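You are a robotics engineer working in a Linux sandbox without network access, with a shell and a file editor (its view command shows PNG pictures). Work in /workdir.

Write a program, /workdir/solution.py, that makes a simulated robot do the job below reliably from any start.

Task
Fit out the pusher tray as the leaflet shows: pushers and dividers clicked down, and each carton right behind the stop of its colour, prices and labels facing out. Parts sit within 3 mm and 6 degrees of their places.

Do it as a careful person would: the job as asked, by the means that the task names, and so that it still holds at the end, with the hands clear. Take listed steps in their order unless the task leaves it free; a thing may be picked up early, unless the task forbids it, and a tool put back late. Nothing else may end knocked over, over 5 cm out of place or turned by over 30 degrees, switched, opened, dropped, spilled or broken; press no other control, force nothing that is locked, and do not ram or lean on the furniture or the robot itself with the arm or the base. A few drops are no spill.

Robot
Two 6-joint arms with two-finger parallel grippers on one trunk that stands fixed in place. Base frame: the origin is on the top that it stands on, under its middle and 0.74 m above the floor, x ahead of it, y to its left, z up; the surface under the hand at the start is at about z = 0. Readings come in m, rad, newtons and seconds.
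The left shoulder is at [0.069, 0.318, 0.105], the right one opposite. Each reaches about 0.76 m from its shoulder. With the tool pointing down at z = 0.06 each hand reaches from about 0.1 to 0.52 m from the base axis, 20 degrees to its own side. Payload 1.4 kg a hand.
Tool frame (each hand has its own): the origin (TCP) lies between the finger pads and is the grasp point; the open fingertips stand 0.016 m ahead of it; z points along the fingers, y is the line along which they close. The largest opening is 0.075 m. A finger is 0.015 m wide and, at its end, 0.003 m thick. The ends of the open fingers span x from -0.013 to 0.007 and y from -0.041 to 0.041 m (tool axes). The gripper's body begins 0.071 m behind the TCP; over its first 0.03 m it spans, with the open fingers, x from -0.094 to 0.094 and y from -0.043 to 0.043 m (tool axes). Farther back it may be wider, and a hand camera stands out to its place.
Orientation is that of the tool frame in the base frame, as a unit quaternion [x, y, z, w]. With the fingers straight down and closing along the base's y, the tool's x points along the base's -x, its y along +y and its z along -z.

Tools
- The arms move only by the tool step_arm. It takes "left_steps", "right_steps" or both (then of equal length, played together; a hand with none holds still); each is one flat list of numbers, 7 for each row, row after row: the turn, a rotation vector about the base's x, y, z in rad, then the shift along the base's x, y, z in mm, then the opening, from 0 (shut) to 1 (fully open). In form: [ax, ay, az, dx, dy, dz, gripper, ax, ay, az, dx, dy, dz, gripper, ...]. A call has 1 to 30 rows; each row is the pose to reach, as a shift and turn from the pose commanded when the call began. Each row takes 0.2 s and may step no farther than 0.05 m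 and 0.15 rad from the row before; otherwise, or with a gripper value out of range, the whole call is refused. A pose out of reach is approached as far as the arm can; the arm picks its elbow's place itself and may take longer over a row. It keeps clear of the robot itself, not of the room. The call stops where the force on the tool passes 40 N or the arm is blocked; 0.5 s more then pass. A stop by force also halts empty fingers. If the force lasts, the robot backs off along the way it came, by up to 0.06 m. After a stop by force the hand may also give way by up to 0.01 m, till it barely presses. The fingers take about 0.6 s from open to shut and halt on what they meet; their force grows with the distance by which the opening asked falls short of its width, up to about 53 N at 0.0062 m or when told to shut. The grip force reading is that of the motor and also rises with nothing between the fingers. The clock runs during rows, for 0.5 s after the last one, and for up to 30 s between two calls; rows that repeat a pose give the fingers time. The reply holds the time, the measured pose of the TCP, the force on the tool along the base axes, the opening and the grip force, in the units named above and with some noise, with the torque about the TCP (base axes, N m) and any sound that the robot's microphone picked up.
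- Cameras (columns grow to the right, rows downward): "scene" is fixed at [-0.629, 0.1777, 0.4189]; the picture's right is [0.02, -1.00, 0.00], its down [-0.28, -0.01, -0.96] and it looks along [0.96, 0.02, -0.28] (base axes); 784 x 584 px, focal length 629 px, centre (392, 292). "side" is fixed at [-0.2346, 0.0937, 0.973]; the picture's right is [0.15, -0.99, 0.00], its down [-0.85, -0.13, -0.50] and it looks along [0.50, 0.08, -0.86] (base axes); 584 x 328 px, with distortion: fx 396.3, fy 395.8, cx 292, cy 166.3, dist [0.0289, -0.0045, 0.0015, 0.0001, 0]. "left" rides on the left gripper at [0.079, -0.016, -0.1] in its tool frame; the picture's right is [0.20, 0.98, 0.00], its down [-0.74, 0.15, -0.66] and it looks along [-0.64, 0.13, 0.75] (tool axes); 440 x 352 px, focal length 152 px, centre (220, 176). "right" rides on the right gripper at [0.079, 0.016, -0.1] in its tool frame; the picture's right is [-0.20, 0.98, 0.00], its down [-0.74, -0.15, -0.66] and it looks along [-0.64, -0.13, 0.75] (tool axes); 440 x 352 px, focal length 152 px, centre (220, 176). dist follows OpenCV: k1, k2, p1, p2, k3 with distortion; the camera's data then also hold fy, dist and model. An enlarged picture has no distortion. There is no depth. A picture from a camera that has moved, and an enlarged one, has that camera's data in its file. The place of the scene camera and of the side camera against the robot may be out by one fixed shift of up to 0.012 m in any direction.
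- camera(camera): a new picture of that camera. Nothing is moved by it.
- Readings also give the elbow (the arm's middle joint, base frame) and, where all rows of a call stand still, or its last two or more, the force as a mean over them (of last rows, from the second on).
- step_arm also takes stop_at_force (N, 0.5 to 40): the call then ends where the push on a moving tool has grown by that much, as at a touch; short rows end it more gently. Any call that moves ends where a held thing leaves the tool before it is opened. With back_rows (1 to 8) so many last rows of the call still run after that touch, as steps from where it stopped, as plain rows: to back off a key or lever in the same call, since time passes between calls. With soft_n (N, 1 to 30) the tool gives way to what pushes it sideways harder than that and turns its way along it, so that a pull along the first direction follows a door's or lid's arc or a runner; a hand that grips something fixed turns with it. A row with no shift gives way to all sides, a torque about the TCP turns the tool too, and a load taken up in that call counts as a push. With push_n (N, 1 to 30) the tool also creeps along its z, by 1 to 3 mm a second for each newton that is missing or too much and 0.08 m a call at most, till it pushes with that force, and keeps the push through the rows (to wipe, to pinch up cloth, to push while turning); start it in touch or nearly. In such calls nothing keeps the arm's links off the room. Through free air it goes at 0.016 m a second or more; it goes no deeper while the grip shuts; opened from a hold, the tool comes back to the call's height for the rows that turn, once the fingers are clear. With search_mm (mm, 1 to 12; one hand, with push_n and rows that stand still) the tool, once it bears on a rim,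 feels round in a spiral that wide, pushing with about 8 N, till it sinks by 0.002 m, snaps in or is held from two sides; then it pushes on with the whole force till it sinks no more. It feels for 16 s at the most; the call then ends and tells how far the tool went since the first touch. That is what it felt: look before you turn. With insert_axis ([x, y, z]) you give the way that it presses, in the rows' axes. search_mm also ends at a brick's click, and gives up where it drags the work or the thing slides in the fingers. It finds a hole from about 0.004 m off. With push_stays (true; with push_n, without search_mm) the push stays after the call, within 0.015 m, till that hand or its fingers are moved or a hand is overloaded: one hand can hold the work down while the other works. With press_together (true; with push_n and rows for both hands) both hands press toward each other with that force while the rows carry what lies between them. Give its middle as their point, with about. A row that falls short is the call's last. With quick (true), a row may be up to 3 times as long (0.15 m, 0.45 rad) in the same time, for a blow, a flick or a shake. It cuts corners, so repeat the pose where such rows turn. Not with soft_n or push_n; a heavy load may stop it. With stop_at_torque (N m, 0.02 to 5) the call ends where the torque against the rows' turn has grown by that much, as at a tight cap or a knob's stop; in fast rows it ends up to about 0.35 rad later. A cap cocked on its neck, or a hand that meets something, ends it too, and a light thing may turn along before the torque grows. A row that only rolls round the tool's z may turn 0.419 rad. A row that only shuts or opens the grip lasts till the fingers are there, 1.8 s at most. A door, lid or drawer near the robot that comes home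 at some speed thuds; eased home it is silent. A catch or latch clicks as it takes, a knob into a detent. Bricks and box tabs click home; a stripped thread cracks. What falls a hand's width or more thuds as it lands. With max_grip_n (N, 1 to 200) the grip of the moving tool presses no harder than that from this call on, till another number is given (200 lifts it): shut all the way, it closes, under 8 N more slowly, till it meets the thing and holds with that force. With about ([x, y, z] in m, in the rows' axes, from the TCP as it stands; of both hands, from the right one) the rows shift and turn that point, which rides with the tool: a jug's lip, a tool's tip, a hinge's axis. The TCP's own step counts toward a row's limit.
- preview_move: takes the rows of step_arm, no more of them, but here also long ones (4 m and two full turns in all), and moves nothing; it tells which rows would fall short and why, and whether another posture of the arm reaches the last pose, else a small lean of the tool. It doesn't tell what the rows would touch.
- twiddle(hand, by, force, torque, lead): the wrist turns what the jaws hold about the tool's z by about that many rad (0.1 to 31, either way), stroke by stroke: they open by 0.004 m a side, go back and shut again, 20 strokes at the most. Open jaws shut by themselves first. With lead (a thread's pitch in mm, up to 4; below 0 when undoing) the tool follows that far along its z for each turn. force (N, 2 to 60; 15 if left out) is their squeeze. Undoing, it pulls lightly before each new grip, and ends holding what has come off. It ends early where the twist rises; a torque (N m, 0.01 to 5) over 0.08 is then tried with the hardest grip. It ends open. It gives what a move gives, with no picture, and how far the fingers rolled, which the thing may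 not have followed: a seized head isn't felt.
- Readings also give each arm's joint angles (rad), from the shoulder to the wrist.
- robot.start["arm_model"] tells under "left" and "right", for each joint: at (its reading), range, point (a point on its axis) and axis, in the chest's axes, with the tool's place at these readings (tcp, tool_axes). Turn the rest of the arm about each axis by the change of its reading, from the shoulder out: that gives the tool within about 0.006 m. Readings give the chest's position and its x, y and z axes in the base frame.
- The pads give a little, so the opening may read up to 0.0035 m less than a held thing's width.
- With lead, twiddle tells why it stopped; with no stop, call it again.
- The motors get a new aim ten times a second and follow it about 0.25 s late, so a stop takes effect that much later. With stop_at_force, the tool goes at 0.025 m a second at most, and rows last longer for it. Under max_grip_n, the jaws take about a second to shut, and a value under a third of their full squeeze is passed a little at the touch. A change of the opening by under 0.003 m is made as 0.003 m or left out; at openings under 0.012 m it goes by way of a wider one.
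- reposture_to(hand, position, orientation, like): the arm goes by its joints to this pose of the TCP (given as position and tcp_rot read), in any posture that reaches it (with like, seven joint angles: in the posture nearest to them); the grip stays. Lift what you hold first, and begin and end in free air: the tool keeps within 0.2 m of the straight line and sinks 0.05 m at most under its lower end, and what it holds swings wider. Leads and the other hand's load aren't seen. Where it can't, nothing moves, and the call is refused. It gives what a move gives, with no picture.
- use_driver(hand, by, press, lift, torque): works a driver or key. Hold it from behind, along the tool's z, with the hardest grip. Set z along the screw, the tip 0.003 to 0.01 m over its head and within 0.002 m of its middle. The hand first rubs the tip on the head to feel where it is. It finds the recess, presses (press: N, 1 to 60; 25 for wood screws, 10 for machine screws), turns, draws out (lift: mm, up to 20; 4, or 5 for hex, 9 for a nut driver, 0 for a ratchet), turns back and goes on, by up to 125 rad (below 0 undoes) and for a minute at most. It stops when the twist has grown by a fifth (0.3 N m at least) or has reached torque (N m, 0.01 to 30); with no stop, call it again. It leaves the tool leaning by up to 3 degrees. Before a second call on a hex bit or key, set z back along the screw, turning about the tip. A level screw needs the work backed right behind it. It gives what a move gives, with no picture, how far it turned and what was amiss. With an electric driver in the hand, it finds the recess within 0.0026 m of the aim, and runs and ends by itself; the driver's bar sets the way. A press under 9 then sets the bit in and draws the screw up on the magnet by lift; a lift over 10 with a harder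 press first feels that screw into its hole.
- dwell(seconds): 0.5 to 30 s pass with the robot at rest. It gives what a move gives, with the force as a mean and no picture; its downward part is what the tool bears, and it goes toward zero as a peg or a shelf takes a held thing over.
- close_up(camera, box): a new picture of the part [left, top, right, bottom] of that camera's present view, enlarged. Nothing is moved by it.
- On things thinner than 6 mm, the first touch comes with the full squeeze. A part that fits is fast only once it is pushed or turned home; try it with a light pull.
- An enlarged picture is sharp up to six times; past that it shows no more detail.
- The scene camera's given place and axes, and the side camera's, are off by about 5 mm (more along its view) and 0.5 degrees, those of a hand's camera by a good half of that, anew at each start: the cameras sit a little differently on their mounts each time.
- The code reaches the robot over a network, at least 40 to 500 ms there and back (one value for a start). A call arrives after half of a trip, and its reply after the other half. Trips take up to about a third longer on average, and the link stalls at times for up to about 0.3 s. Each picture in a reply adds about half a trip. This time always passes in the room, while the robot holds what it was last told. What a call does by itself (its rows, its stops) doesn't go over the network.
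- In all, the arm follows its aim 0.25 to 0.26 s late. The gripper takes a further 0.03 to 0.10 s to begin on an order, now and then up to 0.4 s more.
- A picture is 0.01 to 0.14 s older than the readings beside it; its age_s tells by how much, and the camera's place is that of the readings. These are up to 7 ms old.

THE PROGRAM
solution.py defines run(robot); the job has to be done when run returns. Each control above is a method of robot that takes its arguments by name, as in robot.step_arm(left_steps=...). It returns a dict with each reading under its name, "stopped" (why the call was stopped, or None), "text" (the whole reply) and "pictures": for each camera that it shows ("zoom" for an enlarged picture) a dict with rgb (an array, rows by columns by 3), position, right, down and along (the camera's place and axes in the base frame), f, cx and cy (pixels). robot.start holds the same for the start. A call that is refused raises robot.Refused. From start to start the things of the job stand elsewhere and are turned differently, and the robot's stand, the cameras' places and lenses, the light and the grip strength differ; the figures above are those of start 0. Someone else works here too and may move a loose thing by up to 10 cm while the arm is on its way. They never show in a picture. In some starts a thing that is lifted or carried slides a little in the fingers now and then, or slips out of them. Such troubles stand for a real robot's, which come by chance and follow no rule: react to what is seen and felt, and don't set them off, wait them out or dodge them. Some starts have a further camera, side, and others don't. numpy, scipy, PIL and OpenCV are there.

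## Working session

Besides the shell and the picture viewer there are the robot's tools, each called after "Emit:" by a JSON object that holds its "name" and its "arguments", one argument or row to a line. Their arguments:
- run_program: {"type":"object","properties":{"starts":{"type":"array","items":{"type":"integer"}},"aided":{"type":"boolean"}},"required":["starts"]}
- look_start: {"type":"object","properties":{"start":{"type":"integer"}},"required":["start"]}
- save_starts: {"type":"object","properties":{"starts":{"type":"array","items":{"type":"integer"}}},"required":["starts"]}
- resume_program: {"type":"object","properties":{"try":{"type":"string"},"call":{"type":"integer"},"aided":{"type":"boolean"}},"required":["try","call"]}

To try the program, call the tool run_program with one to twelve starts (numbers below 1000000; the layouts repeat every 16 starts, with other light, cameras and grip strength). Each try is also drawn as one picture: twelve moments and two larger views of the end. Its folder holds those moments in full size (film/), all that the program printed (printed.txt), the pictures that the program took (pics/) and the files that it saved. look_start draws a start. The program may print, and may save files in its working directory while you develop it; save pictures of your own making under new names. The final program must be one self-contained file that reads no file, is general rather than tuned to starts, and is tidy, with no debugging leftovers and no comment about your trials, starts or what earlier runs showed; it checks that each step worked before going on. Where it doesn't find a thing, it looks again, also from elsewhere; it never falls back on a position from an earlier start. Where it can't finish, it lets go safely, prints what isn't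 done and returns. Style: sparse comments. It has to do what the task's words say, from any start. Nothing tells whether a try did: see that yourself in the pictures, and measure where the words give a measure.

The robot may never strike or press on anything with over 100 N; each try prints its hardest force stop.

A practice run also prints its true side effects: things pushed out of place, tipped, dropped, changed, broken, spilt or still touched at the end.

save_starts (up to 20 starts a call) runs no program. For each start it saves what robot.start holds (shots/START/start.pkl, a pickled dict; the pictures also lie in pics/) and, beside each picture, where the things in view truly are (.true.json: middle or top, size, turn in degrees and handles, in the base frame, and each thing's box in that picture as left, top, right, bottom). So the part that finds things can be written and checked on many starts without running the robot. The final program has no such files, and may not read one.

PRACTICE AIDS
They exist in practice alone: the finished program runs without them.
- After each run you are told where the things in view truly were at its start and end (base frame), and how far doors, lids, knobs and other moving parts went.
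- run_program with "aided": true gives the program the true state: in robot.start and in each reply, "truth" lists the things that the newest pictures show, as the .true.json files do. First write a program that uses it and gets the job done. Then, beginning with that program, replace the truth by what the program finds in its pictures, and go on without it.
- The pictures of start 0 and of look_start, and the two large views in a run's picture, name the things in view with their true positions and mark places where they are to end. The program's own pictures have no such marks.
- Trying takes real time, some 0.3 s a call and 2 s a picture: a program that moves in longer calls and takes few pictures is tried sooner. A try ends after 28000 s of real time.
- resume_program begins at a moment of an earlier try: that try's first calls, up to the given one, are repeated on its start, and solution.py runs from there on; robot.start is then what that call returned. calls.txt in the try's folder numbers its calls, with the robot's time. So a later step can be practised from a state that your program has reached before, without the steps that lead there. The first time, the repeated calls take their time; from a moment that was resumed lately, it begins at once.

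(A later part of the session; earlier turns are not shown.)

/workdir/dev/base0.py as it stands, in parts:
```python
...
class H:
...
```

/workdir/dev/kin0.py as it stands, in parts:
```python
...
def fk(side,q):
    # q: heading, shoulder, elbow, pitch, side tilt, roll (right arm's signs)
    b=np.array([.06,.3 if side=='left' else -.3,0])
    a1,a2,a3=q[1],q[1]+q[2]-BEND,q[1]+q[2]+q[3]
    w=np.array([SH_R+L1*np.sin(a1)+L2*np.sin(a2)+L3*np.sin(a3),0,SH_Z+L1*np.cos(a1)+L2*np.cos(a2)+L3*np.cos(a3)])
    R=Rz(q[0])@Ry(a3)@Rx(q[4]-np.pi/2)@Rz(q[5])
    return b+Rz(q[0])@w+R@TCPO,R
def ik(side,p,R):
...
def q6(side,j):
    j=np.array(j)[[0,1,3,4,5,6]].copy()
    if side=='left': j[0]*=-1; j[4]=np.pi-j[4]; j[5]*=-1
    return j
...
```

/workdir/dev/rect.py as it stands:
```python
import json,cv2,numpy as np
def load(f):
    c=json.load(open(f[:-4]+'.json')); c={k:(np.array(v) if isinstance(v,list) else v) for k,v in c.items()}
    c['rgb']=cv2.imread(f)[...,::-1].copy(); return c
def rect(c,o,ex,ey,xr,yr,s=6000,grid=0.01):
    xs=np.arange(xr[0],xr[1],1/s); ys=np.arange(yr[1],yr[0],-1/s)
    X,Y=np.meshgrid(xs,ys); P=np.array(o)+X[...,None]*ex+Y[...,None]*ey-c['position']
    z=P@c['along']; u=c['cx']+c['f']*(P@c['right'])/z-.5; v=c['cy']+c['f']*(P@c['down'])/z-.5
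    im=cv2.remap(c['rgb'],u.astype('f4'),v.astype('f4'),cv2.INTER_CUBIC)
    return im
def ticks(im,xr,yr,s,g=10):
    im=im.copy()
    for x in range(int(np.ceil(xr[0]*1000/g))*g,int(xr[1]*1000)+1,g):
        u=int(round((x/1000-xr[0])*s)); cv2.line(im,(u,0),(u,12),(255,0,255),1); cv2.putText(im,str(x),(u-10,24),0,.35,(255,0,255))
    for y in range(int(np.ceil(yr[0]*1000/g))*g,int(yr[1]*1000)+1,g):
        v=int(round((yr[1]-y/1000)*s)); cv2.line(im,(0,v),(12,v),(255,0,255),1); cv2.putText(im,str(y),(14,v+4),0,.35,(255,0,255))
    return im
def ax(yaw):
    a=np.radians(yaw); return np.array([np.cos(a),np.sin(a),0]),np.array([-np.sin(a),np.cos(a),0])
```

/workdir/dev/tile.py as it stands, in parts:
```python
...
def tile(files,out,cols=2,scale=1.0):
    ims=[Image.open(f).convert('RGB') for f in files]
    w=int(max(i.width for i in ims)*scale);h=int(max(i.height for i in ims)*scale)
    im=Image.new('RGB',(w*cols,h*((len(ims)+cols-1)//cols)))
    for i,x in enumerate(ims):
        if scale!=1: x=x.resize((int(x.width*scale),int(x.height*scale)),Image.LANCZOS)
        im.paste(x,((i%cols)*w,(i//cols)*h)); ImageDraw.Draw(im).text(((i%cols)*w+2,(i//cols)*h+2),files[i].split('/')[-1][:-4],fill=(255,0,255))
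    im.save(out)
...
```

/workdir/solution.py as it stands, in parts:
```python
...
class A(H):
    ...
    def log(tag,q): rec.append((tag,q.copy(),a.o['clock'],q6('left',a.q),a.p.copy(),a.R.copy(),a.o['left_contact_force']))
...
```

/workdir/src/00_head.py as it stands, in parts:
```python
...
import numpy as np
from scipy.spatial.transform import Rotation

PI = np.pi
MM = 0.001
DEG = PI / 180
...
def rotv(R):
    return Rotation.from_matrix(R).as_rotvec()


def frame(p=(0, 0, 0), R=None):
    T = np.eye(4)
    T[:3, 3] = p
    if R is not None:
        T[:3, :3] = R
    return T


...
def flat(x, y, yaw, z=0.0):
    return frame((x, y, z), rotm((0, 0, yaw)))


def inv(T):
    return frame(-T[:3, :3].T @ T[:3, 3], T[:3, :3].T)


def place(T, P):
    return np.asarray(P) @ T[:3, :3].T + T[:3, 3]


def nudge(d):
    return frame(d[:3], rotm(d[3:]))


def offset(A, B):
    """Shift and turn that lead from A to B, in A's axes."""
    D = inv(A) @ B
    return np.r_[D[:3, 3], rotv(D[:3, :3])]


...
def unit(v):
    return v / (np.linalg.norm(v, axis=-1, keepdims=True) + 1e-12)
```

View /workdir/v/a.png

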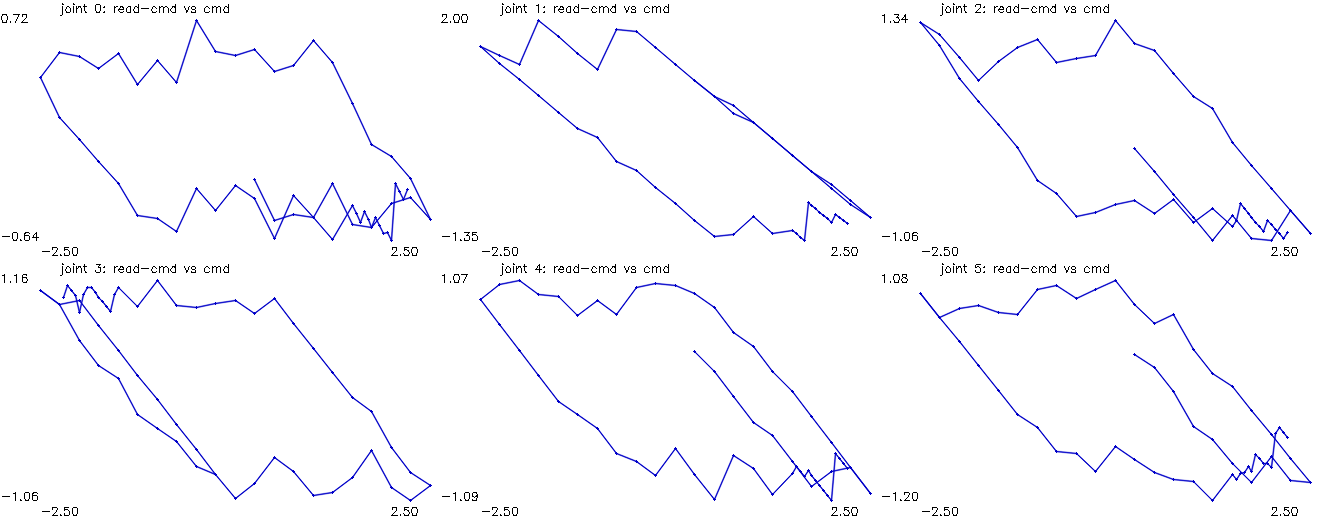

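```bash
cd /workdir; python3 - <<'EOF'
import sys; sys.path.insert(0,'dev')
from rect import *
import glob
sz=set()
for f in glob.glob('shots/*/pics/000_scene.true.json'):
    for t in json.load(open(f))['things']:
        if 'size' in t: sz.add((t['name'],tuple(t['size'])))
print(sorted(sz))
out=[]
for s,cam in((15,'scene'),(8,'scene'),(1,'scene'),(0,'side'),(9,'side'),(10,'side')):
    tr=[t for t in json.load(open(f'shots/{s}/pics/000_scene.true.json'))['things'] if t['name']=='shelf tray'][0]
    ex,ey=ax(tr['yaw']); o=np.array([*tr['centre'][:2],0]); c=load(f'shots/{s}/pics/000_{cam}.png')
    xr,yr=(-.8,.95),(-.55,.55); S=420
    im=ticks(rect(c,o,ex,ey,xr,yr,S),xr,yr,S,200)
    for p in([0,0,0],[.06,.3,0],[.06,-.3,0]):
        d=np.array(p)-o; cv2.circle(im,(int((d@ex-xr[0])*S),int((yr[1]-d@ey)*S)),3,(0,255,255),-1)
    out.append(im)
cv2.imwrite('v/d.png',np.vstack([np.hstack(out[i:i+2]) for i in(0,2,4)])[...,::-1])
EOF
```

```text
[('blue lane stop', (0.06, 0.004, 0.044)), ('fish spice carton', (0.06, 0.03, 0.096)), ('green lane stop', (0.052, 0.004, 0.044)), ('hot spice carton', (0.044, 0.03, 0.096)), ('leaflet', (0.42, 0.193, 0.265)), ('pusher track', (0.028, 0.174, 0.034)), ('red lane stop', (0.044, 0.004, 0.044)), ('shelf divider', (0.014, 0.174, 0.052)), ('shelf tray', (0.212, 0.192, 0.026)), ('stew spice carton', (0.052, 0.03, 0.096)), ('stop holder', (0.24, 0.06, 0.024))]
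```

View /workdir/v/d.png

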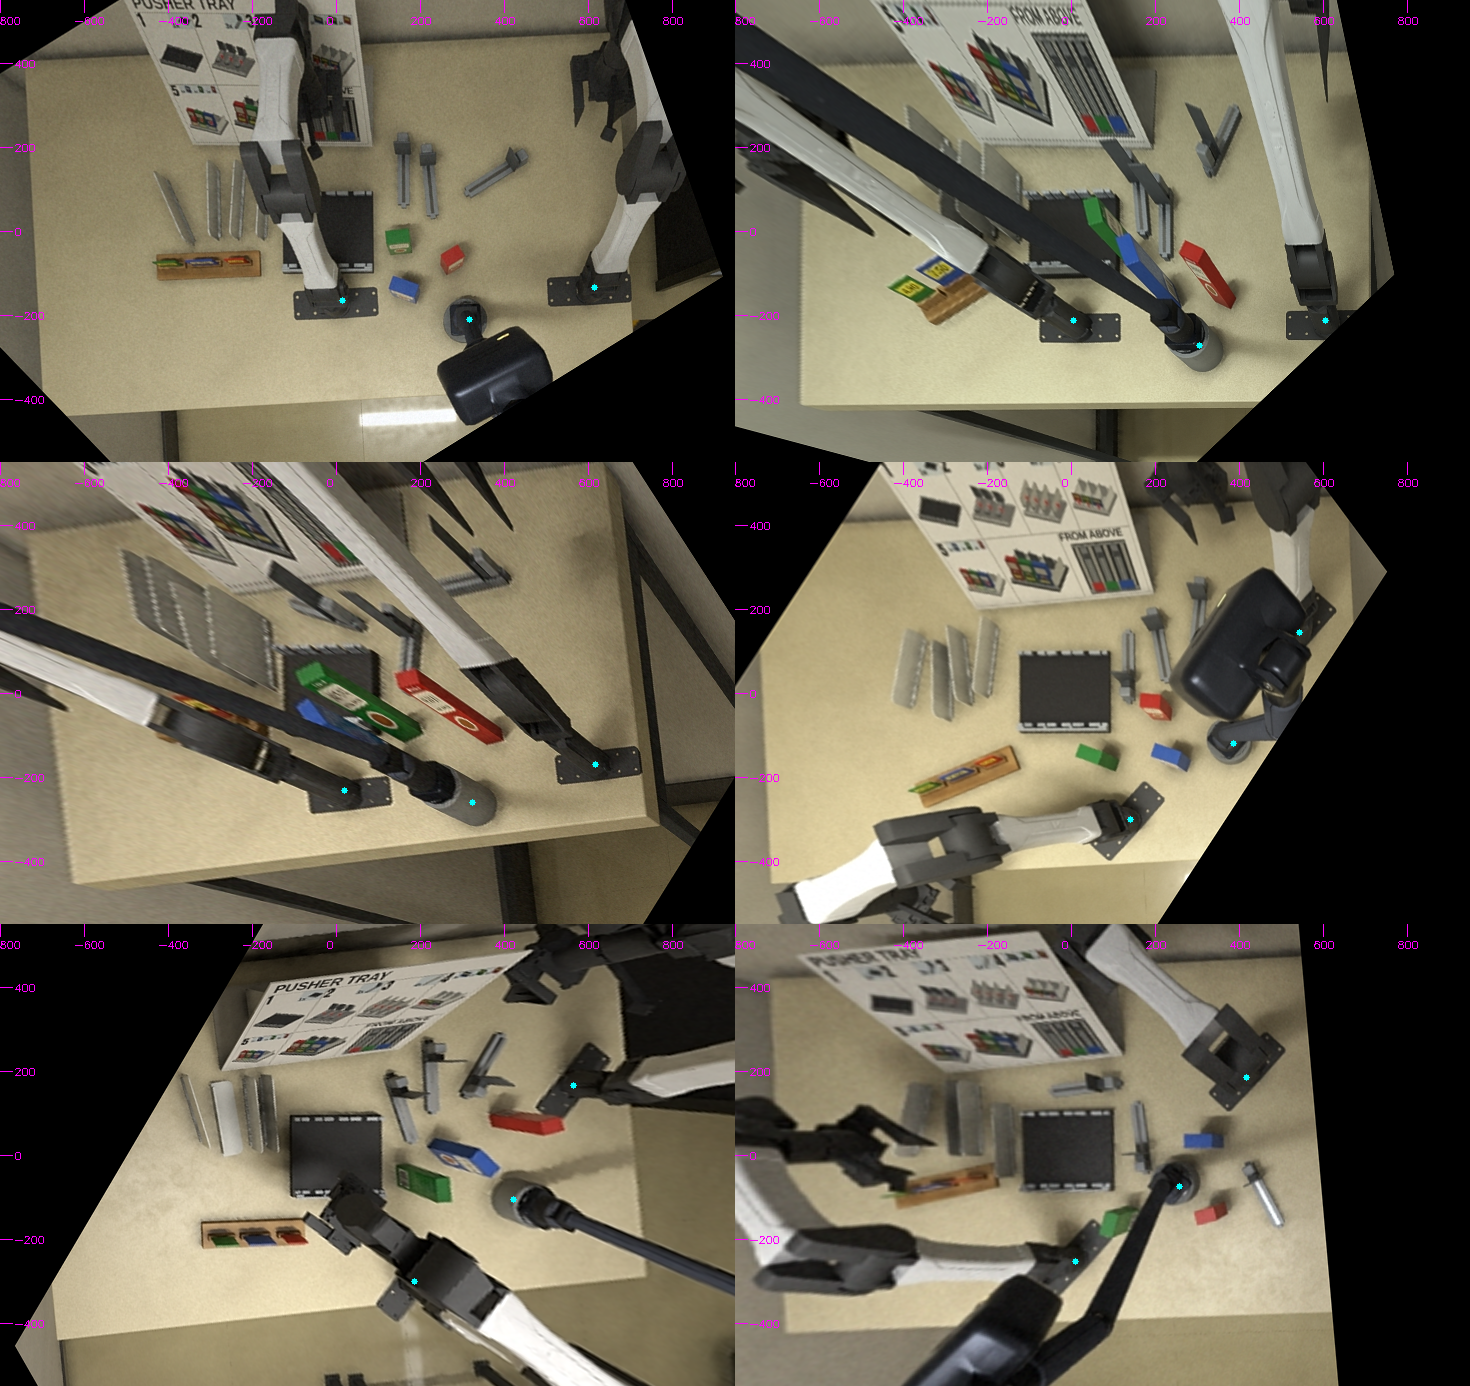

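```bash
cd /workdir; cat > dev/t7.py <<'EOF'
exec(open('src/00_head.py').read()+open('dev/base0.py').read()+open('dev/kin0.py').read())
np.set_printoptions(linewidth=200,suppress=True,precision=2)
LG=pickle.load(open('runs/005_start7/log.pkl','rb'))
def jac(s,q):
    p,R=fk(s,q); J=[]
    for j in range(6):
        p1,R1=fk(s,q+1e-5*np.eye(6)[j]); J.append(np.r_[p1-p,rotv(R1@R.T)]/1e-5)
    return np.array(J).T
for side in('left','right'):
    E=[];TT=[]
    for tag,s,o in LG:
        if s==side and tag and tag[0]=='cmd':
            qc=ik(s,tag[1],tag[2]); q=q6(s,o[s+'_joint angles'])
            if qc is None: continue
            E.append(q-qc); TT.append(jac(s,q).T@np.r_[o[s+'_contact_force'],o[s+'_wrist_torque']])
    E=np.array(E);TT=np.array(TT)
    for j in range(6):
        k,b=np.polyfit(E[:,j],TT[:,j],1); print(side,j,'k',round(k,1),'b',round(b,2),'res',np.std(TT[:,j]-k*E[:,j]-b).round(3),'err deg',np.percentile(E[:,j]/DEG,[10,30,70,90]),'tau',np.percentile(TT[:,j],[10,30,70,90]))
print(LG[5][2]['text'][-300:])
EOF
python3 dev/t7.py
```

```text
left 0 k 16.2 b -0.08 res 0.22 err deg [-0.46 -0.3   0.36  0.58] tau [-0.36 -0.15  0.07  0.22]
left 1 k -16.1 b 0.11 res 0.298 err deg [-0.93 -0.67  0.7   0.96] tau [-0.36 -0.24  0.37  0.61]
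left 2 k 44.3 b -0.09 res 0.345 err deg [-1.12 -0.73  1.35  1.72] tau [-1.04 -0.76  0.96  1.34]
left 3 k -12.3 b 0.13 res 0.466 err deg [-1.7  -1.23  1.46  1.62] tau [-0.53 -0.41  0.55  0.85]
left 4 k -0.8 b 0.04 res 0.115 err deg [-1.13 -0.99  1.02  1.22] tau [-0.09 -0.03  0.11  0.21]
left 5 k 2.5 b -0.01 res 0.088 err deg [-1.11 -0.99  0.88  1.32] tau [-0.17 -0.05  0.04  0.12]
right 0 k 11.3 b -0.08 res 0.192 err deg [-0.57 -0.28  0.32  0.36] tau [-0.36 -0.19  0.03  0.19]
right 1 k -12.8 b 0.07 res 0.295 err deg [-1.33 -1.06  0.97  1.42] tau [-0.32 -0.22  0.4   0.59]
right 2 k 29.9 b -0.18 res 0.63 err deg [-0.78 -0.47  0.62  2.28] tau [-1.1  -0.77  0.72  1.17]
right 3 k -6.5 b -0.01 res 0.629 err deg [-1.93 -1.5   0.97  1.32] tau [-0.74 -0.58  0.52  0.9 ]
right 4 k 1.6 b 0.02 res 0.092 err deg [-1.49 -1.25  1.1   1.24] tau [-0.1  -0.05  0.09  0.14]
right 5 k 2.0 b 0.01 res 0.081 err deg [-1.33 -0.99  0.94  1.17] tau [-0.07 -0.06  0.04  0.13]
ap: 0.075
right_grasp_force: 0.1
right_joint angles: [0.009, 0.447, 0.0, 1.288, 1.41, 1.548, 0.021]
right_elbow: [0.1939, -0.299, 0.3429]
left joints allow a turn about the tool's z of: [1.047, -3.142]
chest position: [-0.0, 0.0, 0.105]
chest axes: [[1.0, 0.0, 0.0], [0.0, 1.0, 0.0], [0.0, 0.0, 1.0]]
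```

```bash
cd /workdir; sed -i 's/^from scipy.spatial.transform import Rotation/from scipy.spatial import ConvexHull\nfrom scipy.spatial.transform import Rotation/' src/00_head.py
cat > src/10_solids.py <<'EOF'
# ---------------------------------------------------------------- shapes

class Solid:
    """A convex piece (corners in mm) with rounded edges and a colour."""

    def __init__(self, corners, bevel, rgb):
        self.corners = np.array(corners, float) * MM
        self.bevel, self.rgb = bevel * MM, rgb
        planes = ConvexHull(self.corners).equations
        self.planes = planes[np.unique(np.round(planes * (1, 1, 1, 100), 3) + 0.0, axis=0, return_index=True)[1]]

    def edges(self):
        """Rows of: both ends (on the rounding's axis), both faces' normals, radius."""
        on = np.abs(self.corners @ self.planes[:, :3].T + self.planes[:, 3]) < 1e-6
        for i, j in itertools.combinations(range(len(self.planes)), 2):
            ends = self.corners[on[:, i] & on[:, j]]
            if len(ends) < 2 or np.linalg.norm(ends[0] - ends[-1]) < 1.5 * MM:
                continue
            m, n = self.planes[i, :3], self.planes[j, :3]
            sink = self.bevel * (m + n) / (1 + m @ n)
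            trim = self.bevel * unit(ends[-1] - ends[0])
            if m @ n < 0.7:
                yield np.r_[ends[0] - sink + trim, ends[-1] - sink - trim, m, n, self.bevel]


def box(x0, x1, y0, y1, z0, z1, bevel=0.0, rgb=(60, 58, 55)):
    return Solid(list(itertools.product((x0, x1), (y0, y1), (z0, z1))), bevel, rgb)


class Shape:
    def __init__(self, solids):
        self.solids = solids
        most = max(len(s.planes) for s in solids)
        self.planes = np.array([np.resize(s.planes, (most, 4)) for s in solids], np.float32)
        self.rgb = np.array([s.rgb for s in solids], float)
        self.edges = np.array([e for s in solids for e in s.edges()])
        self.corners = np.vstack([s.corners for s in solids])
        self.middle = (self.corners.min(0) + self.corners.max(0)) / 2
        self.radius = np.linalg.norm(self.corners - self.middle, axis=1).max()

    def distance(self, P):
        """How far points are from the shape (a lower bound outside, negative inside)."""
        d = np.asarray(P, np.float32) @ self.planes[..., :3].transpose(1, 2, 0) + self.planes[..., 3].T[:, None]
        return d.max(0).min(1)

    def skin(self, step):
        """Points all over the surface."""
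        points = []
        for s in self.solids:
            for tri in s.corners[ConvexHull(s.corners).simplices]:
                n = int(np.ceil(np.linalg.norm(tri - tri[[1, 2, 0]], axis=1).max() / step * 1.5))
                w = np.array([(i, j, n - i - j) for i in range(n + 1) for j in range(n + 1 - i)]) / n
                points.append(w @ tri)
        P = np.vstack([self.corners] + points)
        P = P[self.distance(P) > -0.3 * MM]
        return P[np.unique(np.round(P / step), axis=0, return_index=True)[1]]


EOF
cat > src/30_fit.py <<'EOF'
# ---------------------------------------------------------------- fitting shapes to pictures

class Picture:
    """One picture, balanced so that the table has its usual colour."""

    def __init__(self, data, table=None):
        self.f, self.centre = data['f'], np.array([data['cx'], data['cy']])
        raw = cv2.GaussianBlur(data['rgb'].astype(np.float32), (0, 0), 0.7)
        self.table = table_colour(raw) if table is None else table
        self.rgb = (raw * (np.array(TABLE) / self.table)).astype(np.float32)
        self.size = np.array(raw.shape[1::-1])

    def pixel(self, X):
        return self.centre + self.f * X[..., :2] / np.maximum(X[..., 2:], 0.005)

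    def ray(self, uv):
        return unit(np.concatenate([(uv - self.centre) / self.f, np.ones(uv.shape[:-1] + (1,))], -1))

    def shows(self, X, border=3):
        uv = self.pixel(X)
        return (X[..., 2] > 0.02) & (uv > border).all(-1) & (uv < self.size - border).all(-1)

    def sample(self, uv):
        q = (np.atleast_3d(uv) if uv.ndim == 3 else uv[:, None]).astype(np.float32) - 0.5
        out = cv2.remap(self.rgb, q[..., 0], q[..., 1], cv2.INTER_LINEAR, borderMode=cv2.BORDER_REPLICATE)
        return out if uv.ndim == 3 else out[:, 0]


def table_colour(rgb):
    c = cv2.blur(rgb, (5, 5))[::3, ::3].reshape(-1, 3) + 1
    warm, red = np.log(c[:, 1] / c[:, 2]), np.log(c[:, 0] / c[:, 1])
    likely = (warm > 0.12) & (warm < 0.7) & (red > -0.08) & (red < 0.33) & (c[:, 1] > 70) & (c[:, 0] < 250)
    if likely.sum() < 50:
        return np.array(TABLE, float)
    c, warm = c[likely], warm[likely]
    keep = (c[:, 1] >= np.percentile(c[:, 1], 45))
    keep &= warm >= np.percentile(warm[keep], 40)
    return np.median(c[keep], axis=0)


def cast(scene, eye, rays):
    """Distance to the first thing along each ray, and the colour to be expected there."""
    depth = np.where(rays[:, 2] < -1e-3, -eye[2] / np.minimum(rays[:, 2], -1e-3), 9.0)
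    rgb = np.tile(np.array(TABLE, float), (len(rays), 1))
    for T, shape in scene:
        to = place(T, shape.middle) - eye
        along = rays @ to
        idx = np.flatnonzero((to @ to - along ** 2 < shape.radius ** 2) & (along > -shape.radius))
        if not len(idx):
            continue
        normals = shape.planes[..., :3].transpose(1, 2, 0)
        height = (place(inv(T), eye) @ normals + shape.planes[..., 3].T).astype(np.float32)[:, None]
        slope = (rays[idx] @ T[:3, :3]).astype(np.float32) @ normals
        t = -height / np.where(slope == 0, np.float32(1e-9), slope)
        entry = np.where(slope < 0, t, -9)
        near, far = entry.max(0), np.where(slope < 0, 9, t).min(0)
        near[(near > far) | (near < 0)] = 99
        k, i = near.argmin(1), np.arange(len(idx))
        hit = near[i, k] < depth[idx]
        k, i = k[hit], i[hit]
        upness = shape.planes[k, entry[:, i, k].argmax(0), :3] @ T[2, :3]
        depth[idx[i]] = near[i, k]
        rgb[idx[i]] = shape.rgb[k] * (0.65 + 0.35 * upness[:, None].clip(-0.3, 1))
    return depth, rgb


def outline(shape, eye, step):
    """Points on the edges that face the eye, about step rad apart, and the edges' directions."""
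    e = shape.edges
    n = np.round(np.linalg.norm(unit(e[:, :3] - eye) - unit(e[:, 3:6] - eye), axis=1) / step).clip(1, 80).astype(int)
    k = np.repeat(np.arange(len(e)), n)
    t = (np.arange(len(k)) - np.repeat(np.cumsum(n) - n, n) + 0.5) / n[k]
    return (k, t) + edge_points(e[k], t, eye)


def edge_points(e, t, eye):
    P = e[:, :3] + t[:, None] * (e[:, 3:6] - e[:, :3])
    view = unit(eye - P)
    a, b = (view * e[:, 6:9]).sum(1), (view * e[:, 9:12]).sum(1)
    crease = (a > 0) & (b > 0)
    wa, wb = np.where(crease, 1, np.abs(b)), np.where(crease, 1, np.abs(a))
    P = P + e[:, 12:] * unit(wa[:, None] * e[:, 6:9] + wb[:, None] * e[:, 9:12])
    return P, unit(e[:, 3:6] - e[:, :3]), (a > 0) | (b > 0), crease


class Edges:
    """The visible edge points of a shape in one picture, and where the picture has them."""

    def __init__(self, pic, C, T, shape, others, step=7):
        self.pic, self.C = pic, C
        M = inv(C) @ T
        k, t, P, D, facing, crease = outline(shape, inv(M)[:3, 3], step / pic.f)
        keep = facing & pic.shows(place(M, P))
        k, t, P, D, crease = k[keep], t[keep], P[keep], D[keep], crease[keep]
        X, D = place(M, P), D @ M[:3, :3].T
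        uv = pic.pixel(X)
        normal = unit(pic.pixel(X + 1e-4 * D) - uv)[:, ::-1] * (1, -1)
        scale = np.abs(((pic.pixel(X + 1e-4 * unit(np.cross(X, D))) - uv) * normal).sum(1)) / 1e-4
        aside = normal * np.maximum(1.2, 1.0 * MM * scale)[:, None]
        rays = pic.ray(np.vstack([uv - aside, uv + aside, uv])) @ C[:3, :3].T
        depth, rgb = cast([(T, shape)] + others, C[:3, 3], rays)
        depth, rgb = depth.reshape(3, -1), np.log(rgb + 10).reshape(3, -1, 3)
        contrast = rgb[1] - rgb[0]
        far = np.linalg.norm(X, axis=1)
        keep = (depth[2] > far - 3 * MM) & (depth.min(0) > far - 20 * MM) & (np.linalg.norm(contrast, axis=1) > 0.1)
        self.k, self.t, self.P, self.normal, self.scale = k[keep], t[keep], P[keep], normal[keep], scale[keep]
        self.contrast, self.trust = contrast[keep], np.where(crease[keep], 0.4, 1.0)

    def search(self, T, reach):
        """Looks across each edge for the step in colour that it should make."""
        uv = self.pic.pixel(place(inv(self.C) @ T, self.P))
        width = np.maximum(1.0, reach * self.scale)
        half = int(min(2.5 * width.max(), 60)) + 3
        s = np.arange(-half, half + 1.0)
        line = uv[:, None] + s[:, None] * self.normal[:, None]
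        along = (self.normal[:, ::-1] * (1, -1))[:, None]
        colour = sum(self.pic.sample(line + o * along) for o in (-2, 0, 2)) / 3 + 10
        change = colour[:, 2:] - colour[:, :-2]
        level = cv2.blur(colour, (7, 1))[:, 1:-1]
        light = self.contrast.mean(1)[:, None]
        step = np.where(np.abs(light) > 0.3, change.mean(2) * np.sign(light), np.abs(change.mean(2)))
        hue = self.contrast - light
        hue = unit(hue) * (np.linalg.norm(hue, axis=1) > 0.08)[:, None]
        step = step + 1.5 * level.mean(2) * ((np.log(colour[:, 2:] / colour[:, :-2])) * hue[:, None]).sum(2)
        strength, s = step / level.mean(2), s[1:-1]
        peak = np.zeros(step.shape, bool)
        peak[:, 1:-1] = (step[:, 1:-1] >= step[:, :-2]) & (step[:, 1:-1] > step[:, 2:])
        merit = peak * strength.clip(0, 0.35) * np.exp(-0.5 * (s / width[:, None]) ** 2)
        i, j = np.arange(len(uv)), merit.argmax(1).clip(1, len(s) - 2)
        a, b, c = step[i, j - 1], step[i, j], step[i, j + 1]
        self.miss = s[j] + (0.5 * (a - c) / np.minimum(a - 2 * b + c, -1e-9)).clip(-0.5, 0.5)
        self.found = uv + self.miss[:, None] * self.normal
        self.clear = ((strength[i, j] - 0.04) / 0.12).clip(0, 1) * peak[i, j]

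    def equations(self, T, reach):
        M = inv(self.C) @ T
        X, n = place(M, self.P), self.normal
        r = ((self.found - self.pic.pixel(X)) * n).sum(1)
        G = np.c_[n, -(n * X[:, :2]).sum(1) / X[:, 2]] * (self.pic.f / X[:, 2:]) @ M[:3, :3]
        J = np.c_[G, np.cross(self.P, G)]
        sd = np.maximum(np.hypot(0.4, 0.15 * MM * self.scale), 0.4 * reach * self.scale)
        w = self.trust * self.clear / sd ** 2 / (1 + (r / sd) ** 2)
        return (J * w[:, None]).T @ J, J.T @ (w * r)

    def agreement(self):
        tolerance = np.hypot(0.8, 0.35 * MM * self.scale)
        return (self.trust * self.clear * np.exp(-0.5 * (self.miss / tolerance) ** 2)).sum(), self.trust.sum()


class Fit:
    """A shape's pose fitted to views [(picture, camera pose, other things in the way)]."""

    def __init__(self, views, shape, T, prior, reaches, step=7):
        mean, info = prior
        self.info, self.edges = np.zeros((6, 6)), []
        built = None
        for reach in np.array(reaches) * MM:
            if built is None or np.abs(place(T, shape.corners) - place(built, shape.corners)).max() > 1.5 * MM:
                built = T
                self.edges = [e for e in (Edges(pic, C, T, shape, others, step) for pic, C, others in views) if len(e.P)]
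            if not self.edges:
                break
            for e in self.edges:
                e.search(T, reach)
            for _ in range(2):
                self.info, g = map(sum, zip(*(e.equations(T, reach) for e in self.edges)))
                T = T @ nudge(np.linalg.solve(0.2 * self.info + info, 0.2 * g + info @ offset(T, mean)))
        for e in self.edges:
            e.search(T, 0.7 * MM)
        self.T = T
        self.hits, self.seen = np.sum([(0, 0)] + [e.agreement() for e in self.edges], axis=0)
        self.score = self.hits / (self.seen + 5)


def belief(T, across, up, tilt, spin):
    """A prior about T with spreads in the base's axes: sideways, upward, tilting and turning."""
    R = np.kron(np.eye(2), T[:3, :3])
    return T, R.T @ np.diag(1 / np.array([across, across, up, tilt, tilt, spin]) ** 2) @ R


EOF
cat > dev/pshapes.py <<'EOF'
TABLE=(205,185,135)
RAIL,BLACK,GREY,DARK,STRIPE,PALE,WOOD,YELLOW=(175,175,168),(50,48,45),(140,142,137),(95,96,92),(88,82,68),(215,208,185),(175,115,55),(225,195,40)
TP=dict(zb=12.5, zt=22, zw=26, zs=26, yi=80.3, yo=88.3, ysi=88.3, ys=93.1, yw=98, yf=100, yr=92, xo=104.5, xb=106, nd=3.9, np_=13, sep=7, r=1, rb=2, z0=0.5, rw=1, gap=8.3)
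def tray_shape(p):
    w=np.array([44,52,60])+p['gap']; DIV_X=np.r_[0,np.cumsum(w)]-w.sum()/2; LANE_X=(DIV_X[1:]+DIV_X[:-1])/2
    cuts = sorted([(x, p['nd']) for x in DIV_X] + [(x, p['np_']) for x in LANE_X])
    xs = [-p['xo']] + [x + s * w / 2 for x, w in cuts for s in (-1, 1)] + [p['xo']]
    b = [box(-p['xb'], p['xb'], -p['yf'], p['yr'], p['z0'], p['zb'], p['rb'], BLACK), box(-p['xo'], p['xo'], -p['yw'], -p['ys'], p['zb'], p['zw'], p['rw'], RAIL)]
    for x0, x1 in zip(xs[::2], xs[1::2]):
        b += [box(x0, x1, p['yi'], p['yo'], p['zb'], p['zt'], p['r'], RAIL), box(x0, x1, -p['yo'], -p['yi'], p['zb'], p['zt'], p['r'], RAIL)]
    for i, x in enumerate(DIV_X):
        b.append(box(-p['xo'] if i == 0 else x - p['sep'] / 2, p['xo'] if i == 3 else x + p['sep'] / 2, -p['ys'], -p['ysi'], p['zb'], p['zs'], p['rw'], RAIL))
    return Shape(b)
PP=dict(bx=14,by=79,bz=10,r=1.2,tx=6,ty=87,tz=9,hx=12,hy0=53,hy1=77,hz=34,hr=4,px=18,py0=36,py1=40,pz0=10.5,pz1=62,kx=8,ky=50,kz=30,sx=4,sy=76,z0=0)
def pusher_shape(p):
    return Shape([box(-p['bx'],p['bx'],-p['by'],p['by'],p['z0'],p['bz'],p['r'],GREY),box(-p['tx'],p['tx'],-p['ty'],-p['by'],p['z0'],p['tz'],p['r'],GREY),box(-p['tx'],p['tx'],p['by'],p['ty'],p['z0'],p['tz'],p['r'],GREY),
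      box(-p['hx'],p['hx'],p['hy0'],p['hy1'],p['bz'],p['hz'],p['hr'],GREY),box(-p['px'],p['px'],p['py0'],p['py1'],p['pz0'],p['pz1'],1.2,DARK),box(-p['kx'],p['kx'],p['py1'],p['ky'],p['pz0'],p['kz'],1.2,DARK),
      box(-p['sx'],p['sx'],-p['sy'],p['py0'],p['bz']-.1,p['bz']+.1,0,STRIPE)])
DP=dict(t=1.5,y=87,h=52,c=12,fx=7,fy=79,fz=4,r=.5,fr=1,z0=0)
def divider_shape(p):
    arc=[(p['y']-p['c']+p['c']*np.cos(a),p['h']-p['c']+p['c']*np.sin(a)) for a in np.linspace(0,PI/2,4)]
    prof=[(s*y,z) for y,z in arc+[(p['y'],p['z0'])] for s in(-1,1)]
    return Shape([Solid([(x,y,z) for x in(-p['t'],p['t']) for y,z in prof],p['r'],PALE),box(-p['fx'],p['fx'],-p['fy'],p['fy'],p['z0'],p['fz'],p['fr'],RAIL)])
EOF
cat > dev/util.py <<'EOF'
import json,pickle,glob,time,sys
np.set_printoptions(linewidth=200,suppress=True,precision=2)
def load(f):
    c=json.load(open(f[:-4]+'.json')); c={k:(np.array(v) if isinstance(v,list) else v) for k,v in c.items()}
    c['rgb']=cv2.imread(f)[...,::-1].copy(); return c
def cam_T(c):
    R = np.array([c['right'], c['down'], c['along']], float).T
    return frame(c['position'], Rotation.from_matrix(R).as_matrix())
def draw(pic,edges=(),k=1,T=None):
    im = cv2.resize(pic.rgb.clip(0,255).astype('u1'), None, fx=k, fy=k, interpolation=cv2.INTER_CUBIC)
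    for e in edges:
        if e.pic is not pic: continue
        for u, d, w, s in zip(e.found-e.miss[:,None]*e.normal, e.miss, e.clear, e.scale):
            cv2.circle(im, tuple(np.round((u * k - .5) * 8).astype(int)), 8, (0, 255, 0) if abs(d) < np.hypot(.8,.00035*s) and w > 0 else (255, 0, 0), -1, cv2.LINE_AA, 3)
    return im
def sheet(ims,out,cols=2):
    h=max(i.shape[0] for i in ims); w=max(i.shape[1] for i in ims); S=np.zeros((h*((len(ims)+cols-1)//cols),w*cols,3),'u1')
    for n,i in enumerate(ims): S[n//cols*h:n//cols*h+i.shape[0],n%cols*w:n%cols*w+i.shape[1]]=i
    cv2.imwrite(out,S[...,::-1])
def fit_dims(items, make, P, free, reaches):
    # items: dict(views=[(pic,C,others)], T, prior)
    P=dict(P); nf=len(free)
    for reach in np.array(reaches)*MM:
        sh=make(P); shs=[make({**P,n:P[n]+.02}) for n in free]
        N=nf+6*len(items); H=np.zeros((N,N)); H[:nf,:nf]=np.eye(nf)*1; g=np.zeros(N); rr=[]
        for ii,it in enumerate(items):
            idx=np.r_[:nf,nf+6*ii:nf+6*ii+6]; T=it['T']; H[np.ix_(idx[nf:],idx[nf:])]+=5*it['prior'][1]; g[idx[nf:]]+=5*it['prior'][1]@offset(T,it['prior'][0])
            it['edges']=[e for e in (Edges(pic,C,T,sh,o) for pic,C,o in it['views']) if len(e.P)]
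            for e in it['edges']:
                e.search(T,reach); M=inv(e.C)@T; eye=inv(M)[:3,3]; X=place(M,e.P); n=e.normal; r=e.miss
                G=np.c_[n,-(n*X[:,:2]).sum(1)/X[:,2]]*(e.pic.f/X[:,2:])@M[:3,:3]
                Jp=np.array([((edge_points(s.edges[e.k],e.t,eye)[0]-e.P)*G).sum(1)/.02 if s.edges.shape==sh.edges.shape else 0*r for s in shs]).T
                Jp[np.abs(Jp)>e.scale[:,None]*MM*5]=0
                J=np.c_[Jp,G,np.cross(e.P,G)]
                sd=np.maximum(np.hypot(.4,.00015*e.scale),.4*reach*e.scale); w=e.trust*e.clear/sd**2/(1+(r/sd)**2)
                H[np.ix_(idx,idx)]+=(J*w[:,None]).T@J; g[idx]+=J.T@(w*r); rr+=list((r/e.scale/MM)[e.clear>.2])
        d=np.linalg.solve(H,g)*1.3
        for i,n in enumerate(free): P[n]+=d[i]
        for ii,it in enumerate(items): it['T']=it['T']@nudge(d[nf+6*ii:nf+6*ii+6])
    sd=np.sqrt(np.diag(np.linalg.inv(H)))
    print('med',np.median(np.abs(rr)).round(3),' '.join(f'{n}={P[n]:.2f}({sd[i]:.2f})' for i,n in enumerate(free)))
    return P
EOF
cat > dev/t8.py <<'EOF'
for f in('src/00_head.py','src/10_solids.py','dev/pshapes.py','src/30_fit.py','dev/util.py'): exec(open(f).read())
def item(files,sh,x,y,a,others=()):
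    cs=[load(f) for f in files]; C=cam_T(cs[0]); views=[(Picture(c),C,list(others)) for c in cs]; T0=flat(x,y,a*DEG)
    pr=belief(T0,.02,.01,.007,.01); best=None
    for dx,dy in itertools.product(np.arange(-.024,.025,.006),repeat=2):
        T=frame(C[:3,0]*dx+C[:3,1]*dy)@T0; F=Fit(views,sh,T,pr,[3,2,1.5,1],12)
        if best is None or F.score>best.score: best=F
    print(round(best.score,2),offset(T0,best.T)*1e3)
    return dict(views=views,T=best.T,prior=pr)
z=lambda r,i:[f'runs/{r}/pics/{j:03d}_zoom.png' for j in i]
sh=pusher_shape(PP)
items=[item(z('004_start15',[9]),sh,.342,-.094,-151),item(z('003_start7',[5,6]),sh,.36,-.262,-50),item(z('003_start13',[4]),sh,.338,.139,-84),item(z('003_start7',[4,5,6]),sh,.427,-.143,-80)]
P=fit_dims(items,pusher_shape,PP,[k for k in PP if k not in('bx','ty','z0')],[3,3,2,2,2,1.5,1.5,1,1,1,.7,.7,.5,.5,.5])
ims=[draw(it['views'][j][0],it['edges']) for it,j in zip(items[:3],(0,1,0))]
sh=divider_shape(DP)
items=[item(z('003_start13',[7,8,2]),sh,.367,.452,-97),item(z('003_start7',[7,1]),sh,.363,.258,-89),item(z('003_start13',[10]),sh,.355,.615,-76)]
P=fit_dims(items,divider_shape,DP,[k for k in DP if k not in('y','z0','r','fr')],[2,2,1.5,1.5,1,1,1,.7,.7,.5,.5,.5])
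sheet(ims+[draw(items[0]['views'][0][0],items[0]['edges'])],'v/e.png')
EOF
time python3 dev/t8.py
```

```text
0.78 [ -2.48 -16.71   5.05   1.61  -2.1    4.32]
0.66 [ 5.29 -9.67 -0.77 -5.56  1.12  0.16]
0.58 [ -7.48 -17.07   1.26   2.31  -1.54  -5.45]
0.6 [ 2.34 -1.28 -5.4  -0.28  0.28 -4.65]
med 0.065 by=79.46(0.09) bz=10.22(0.05) r=1.51(0.06) tx=6.17(0.08) tz=10.18(0.11) hx=12.35(0.16) hy0=55.95(0.25) hy1=76.47(0.17) hz=33.39(0.18) hr=0.89(0.45) px=18.66(0.04) py0=35.81(0.09) py1=39.44(0.11) pz0=11.11(0.08) pz1=69.77(0.13) kx=6.40(1.00) ky=47.24(1.00) kz=29.93(1.00) sx=3.94(0.01) sy=75.69(0.09)
0.85 [  3.07  -5.42  -4.07   3.43   0.37 -11.23]
0.76 [ 6.35 -0.37 -3.94 -4.13  0.36 -3.7 ]
0.9 [-1.94 -7.05 -2.52  3.25  0.17 -6.32]
med 0.032 t=1.56(0.02) h=53.00(0.38) c=12.04(0.14) fx=7.20(0.06) fy=79.44(0.11) fz=6.56(0.37)
real	0m11.334s
user	0m11.387s
sys	0m0.116s
```

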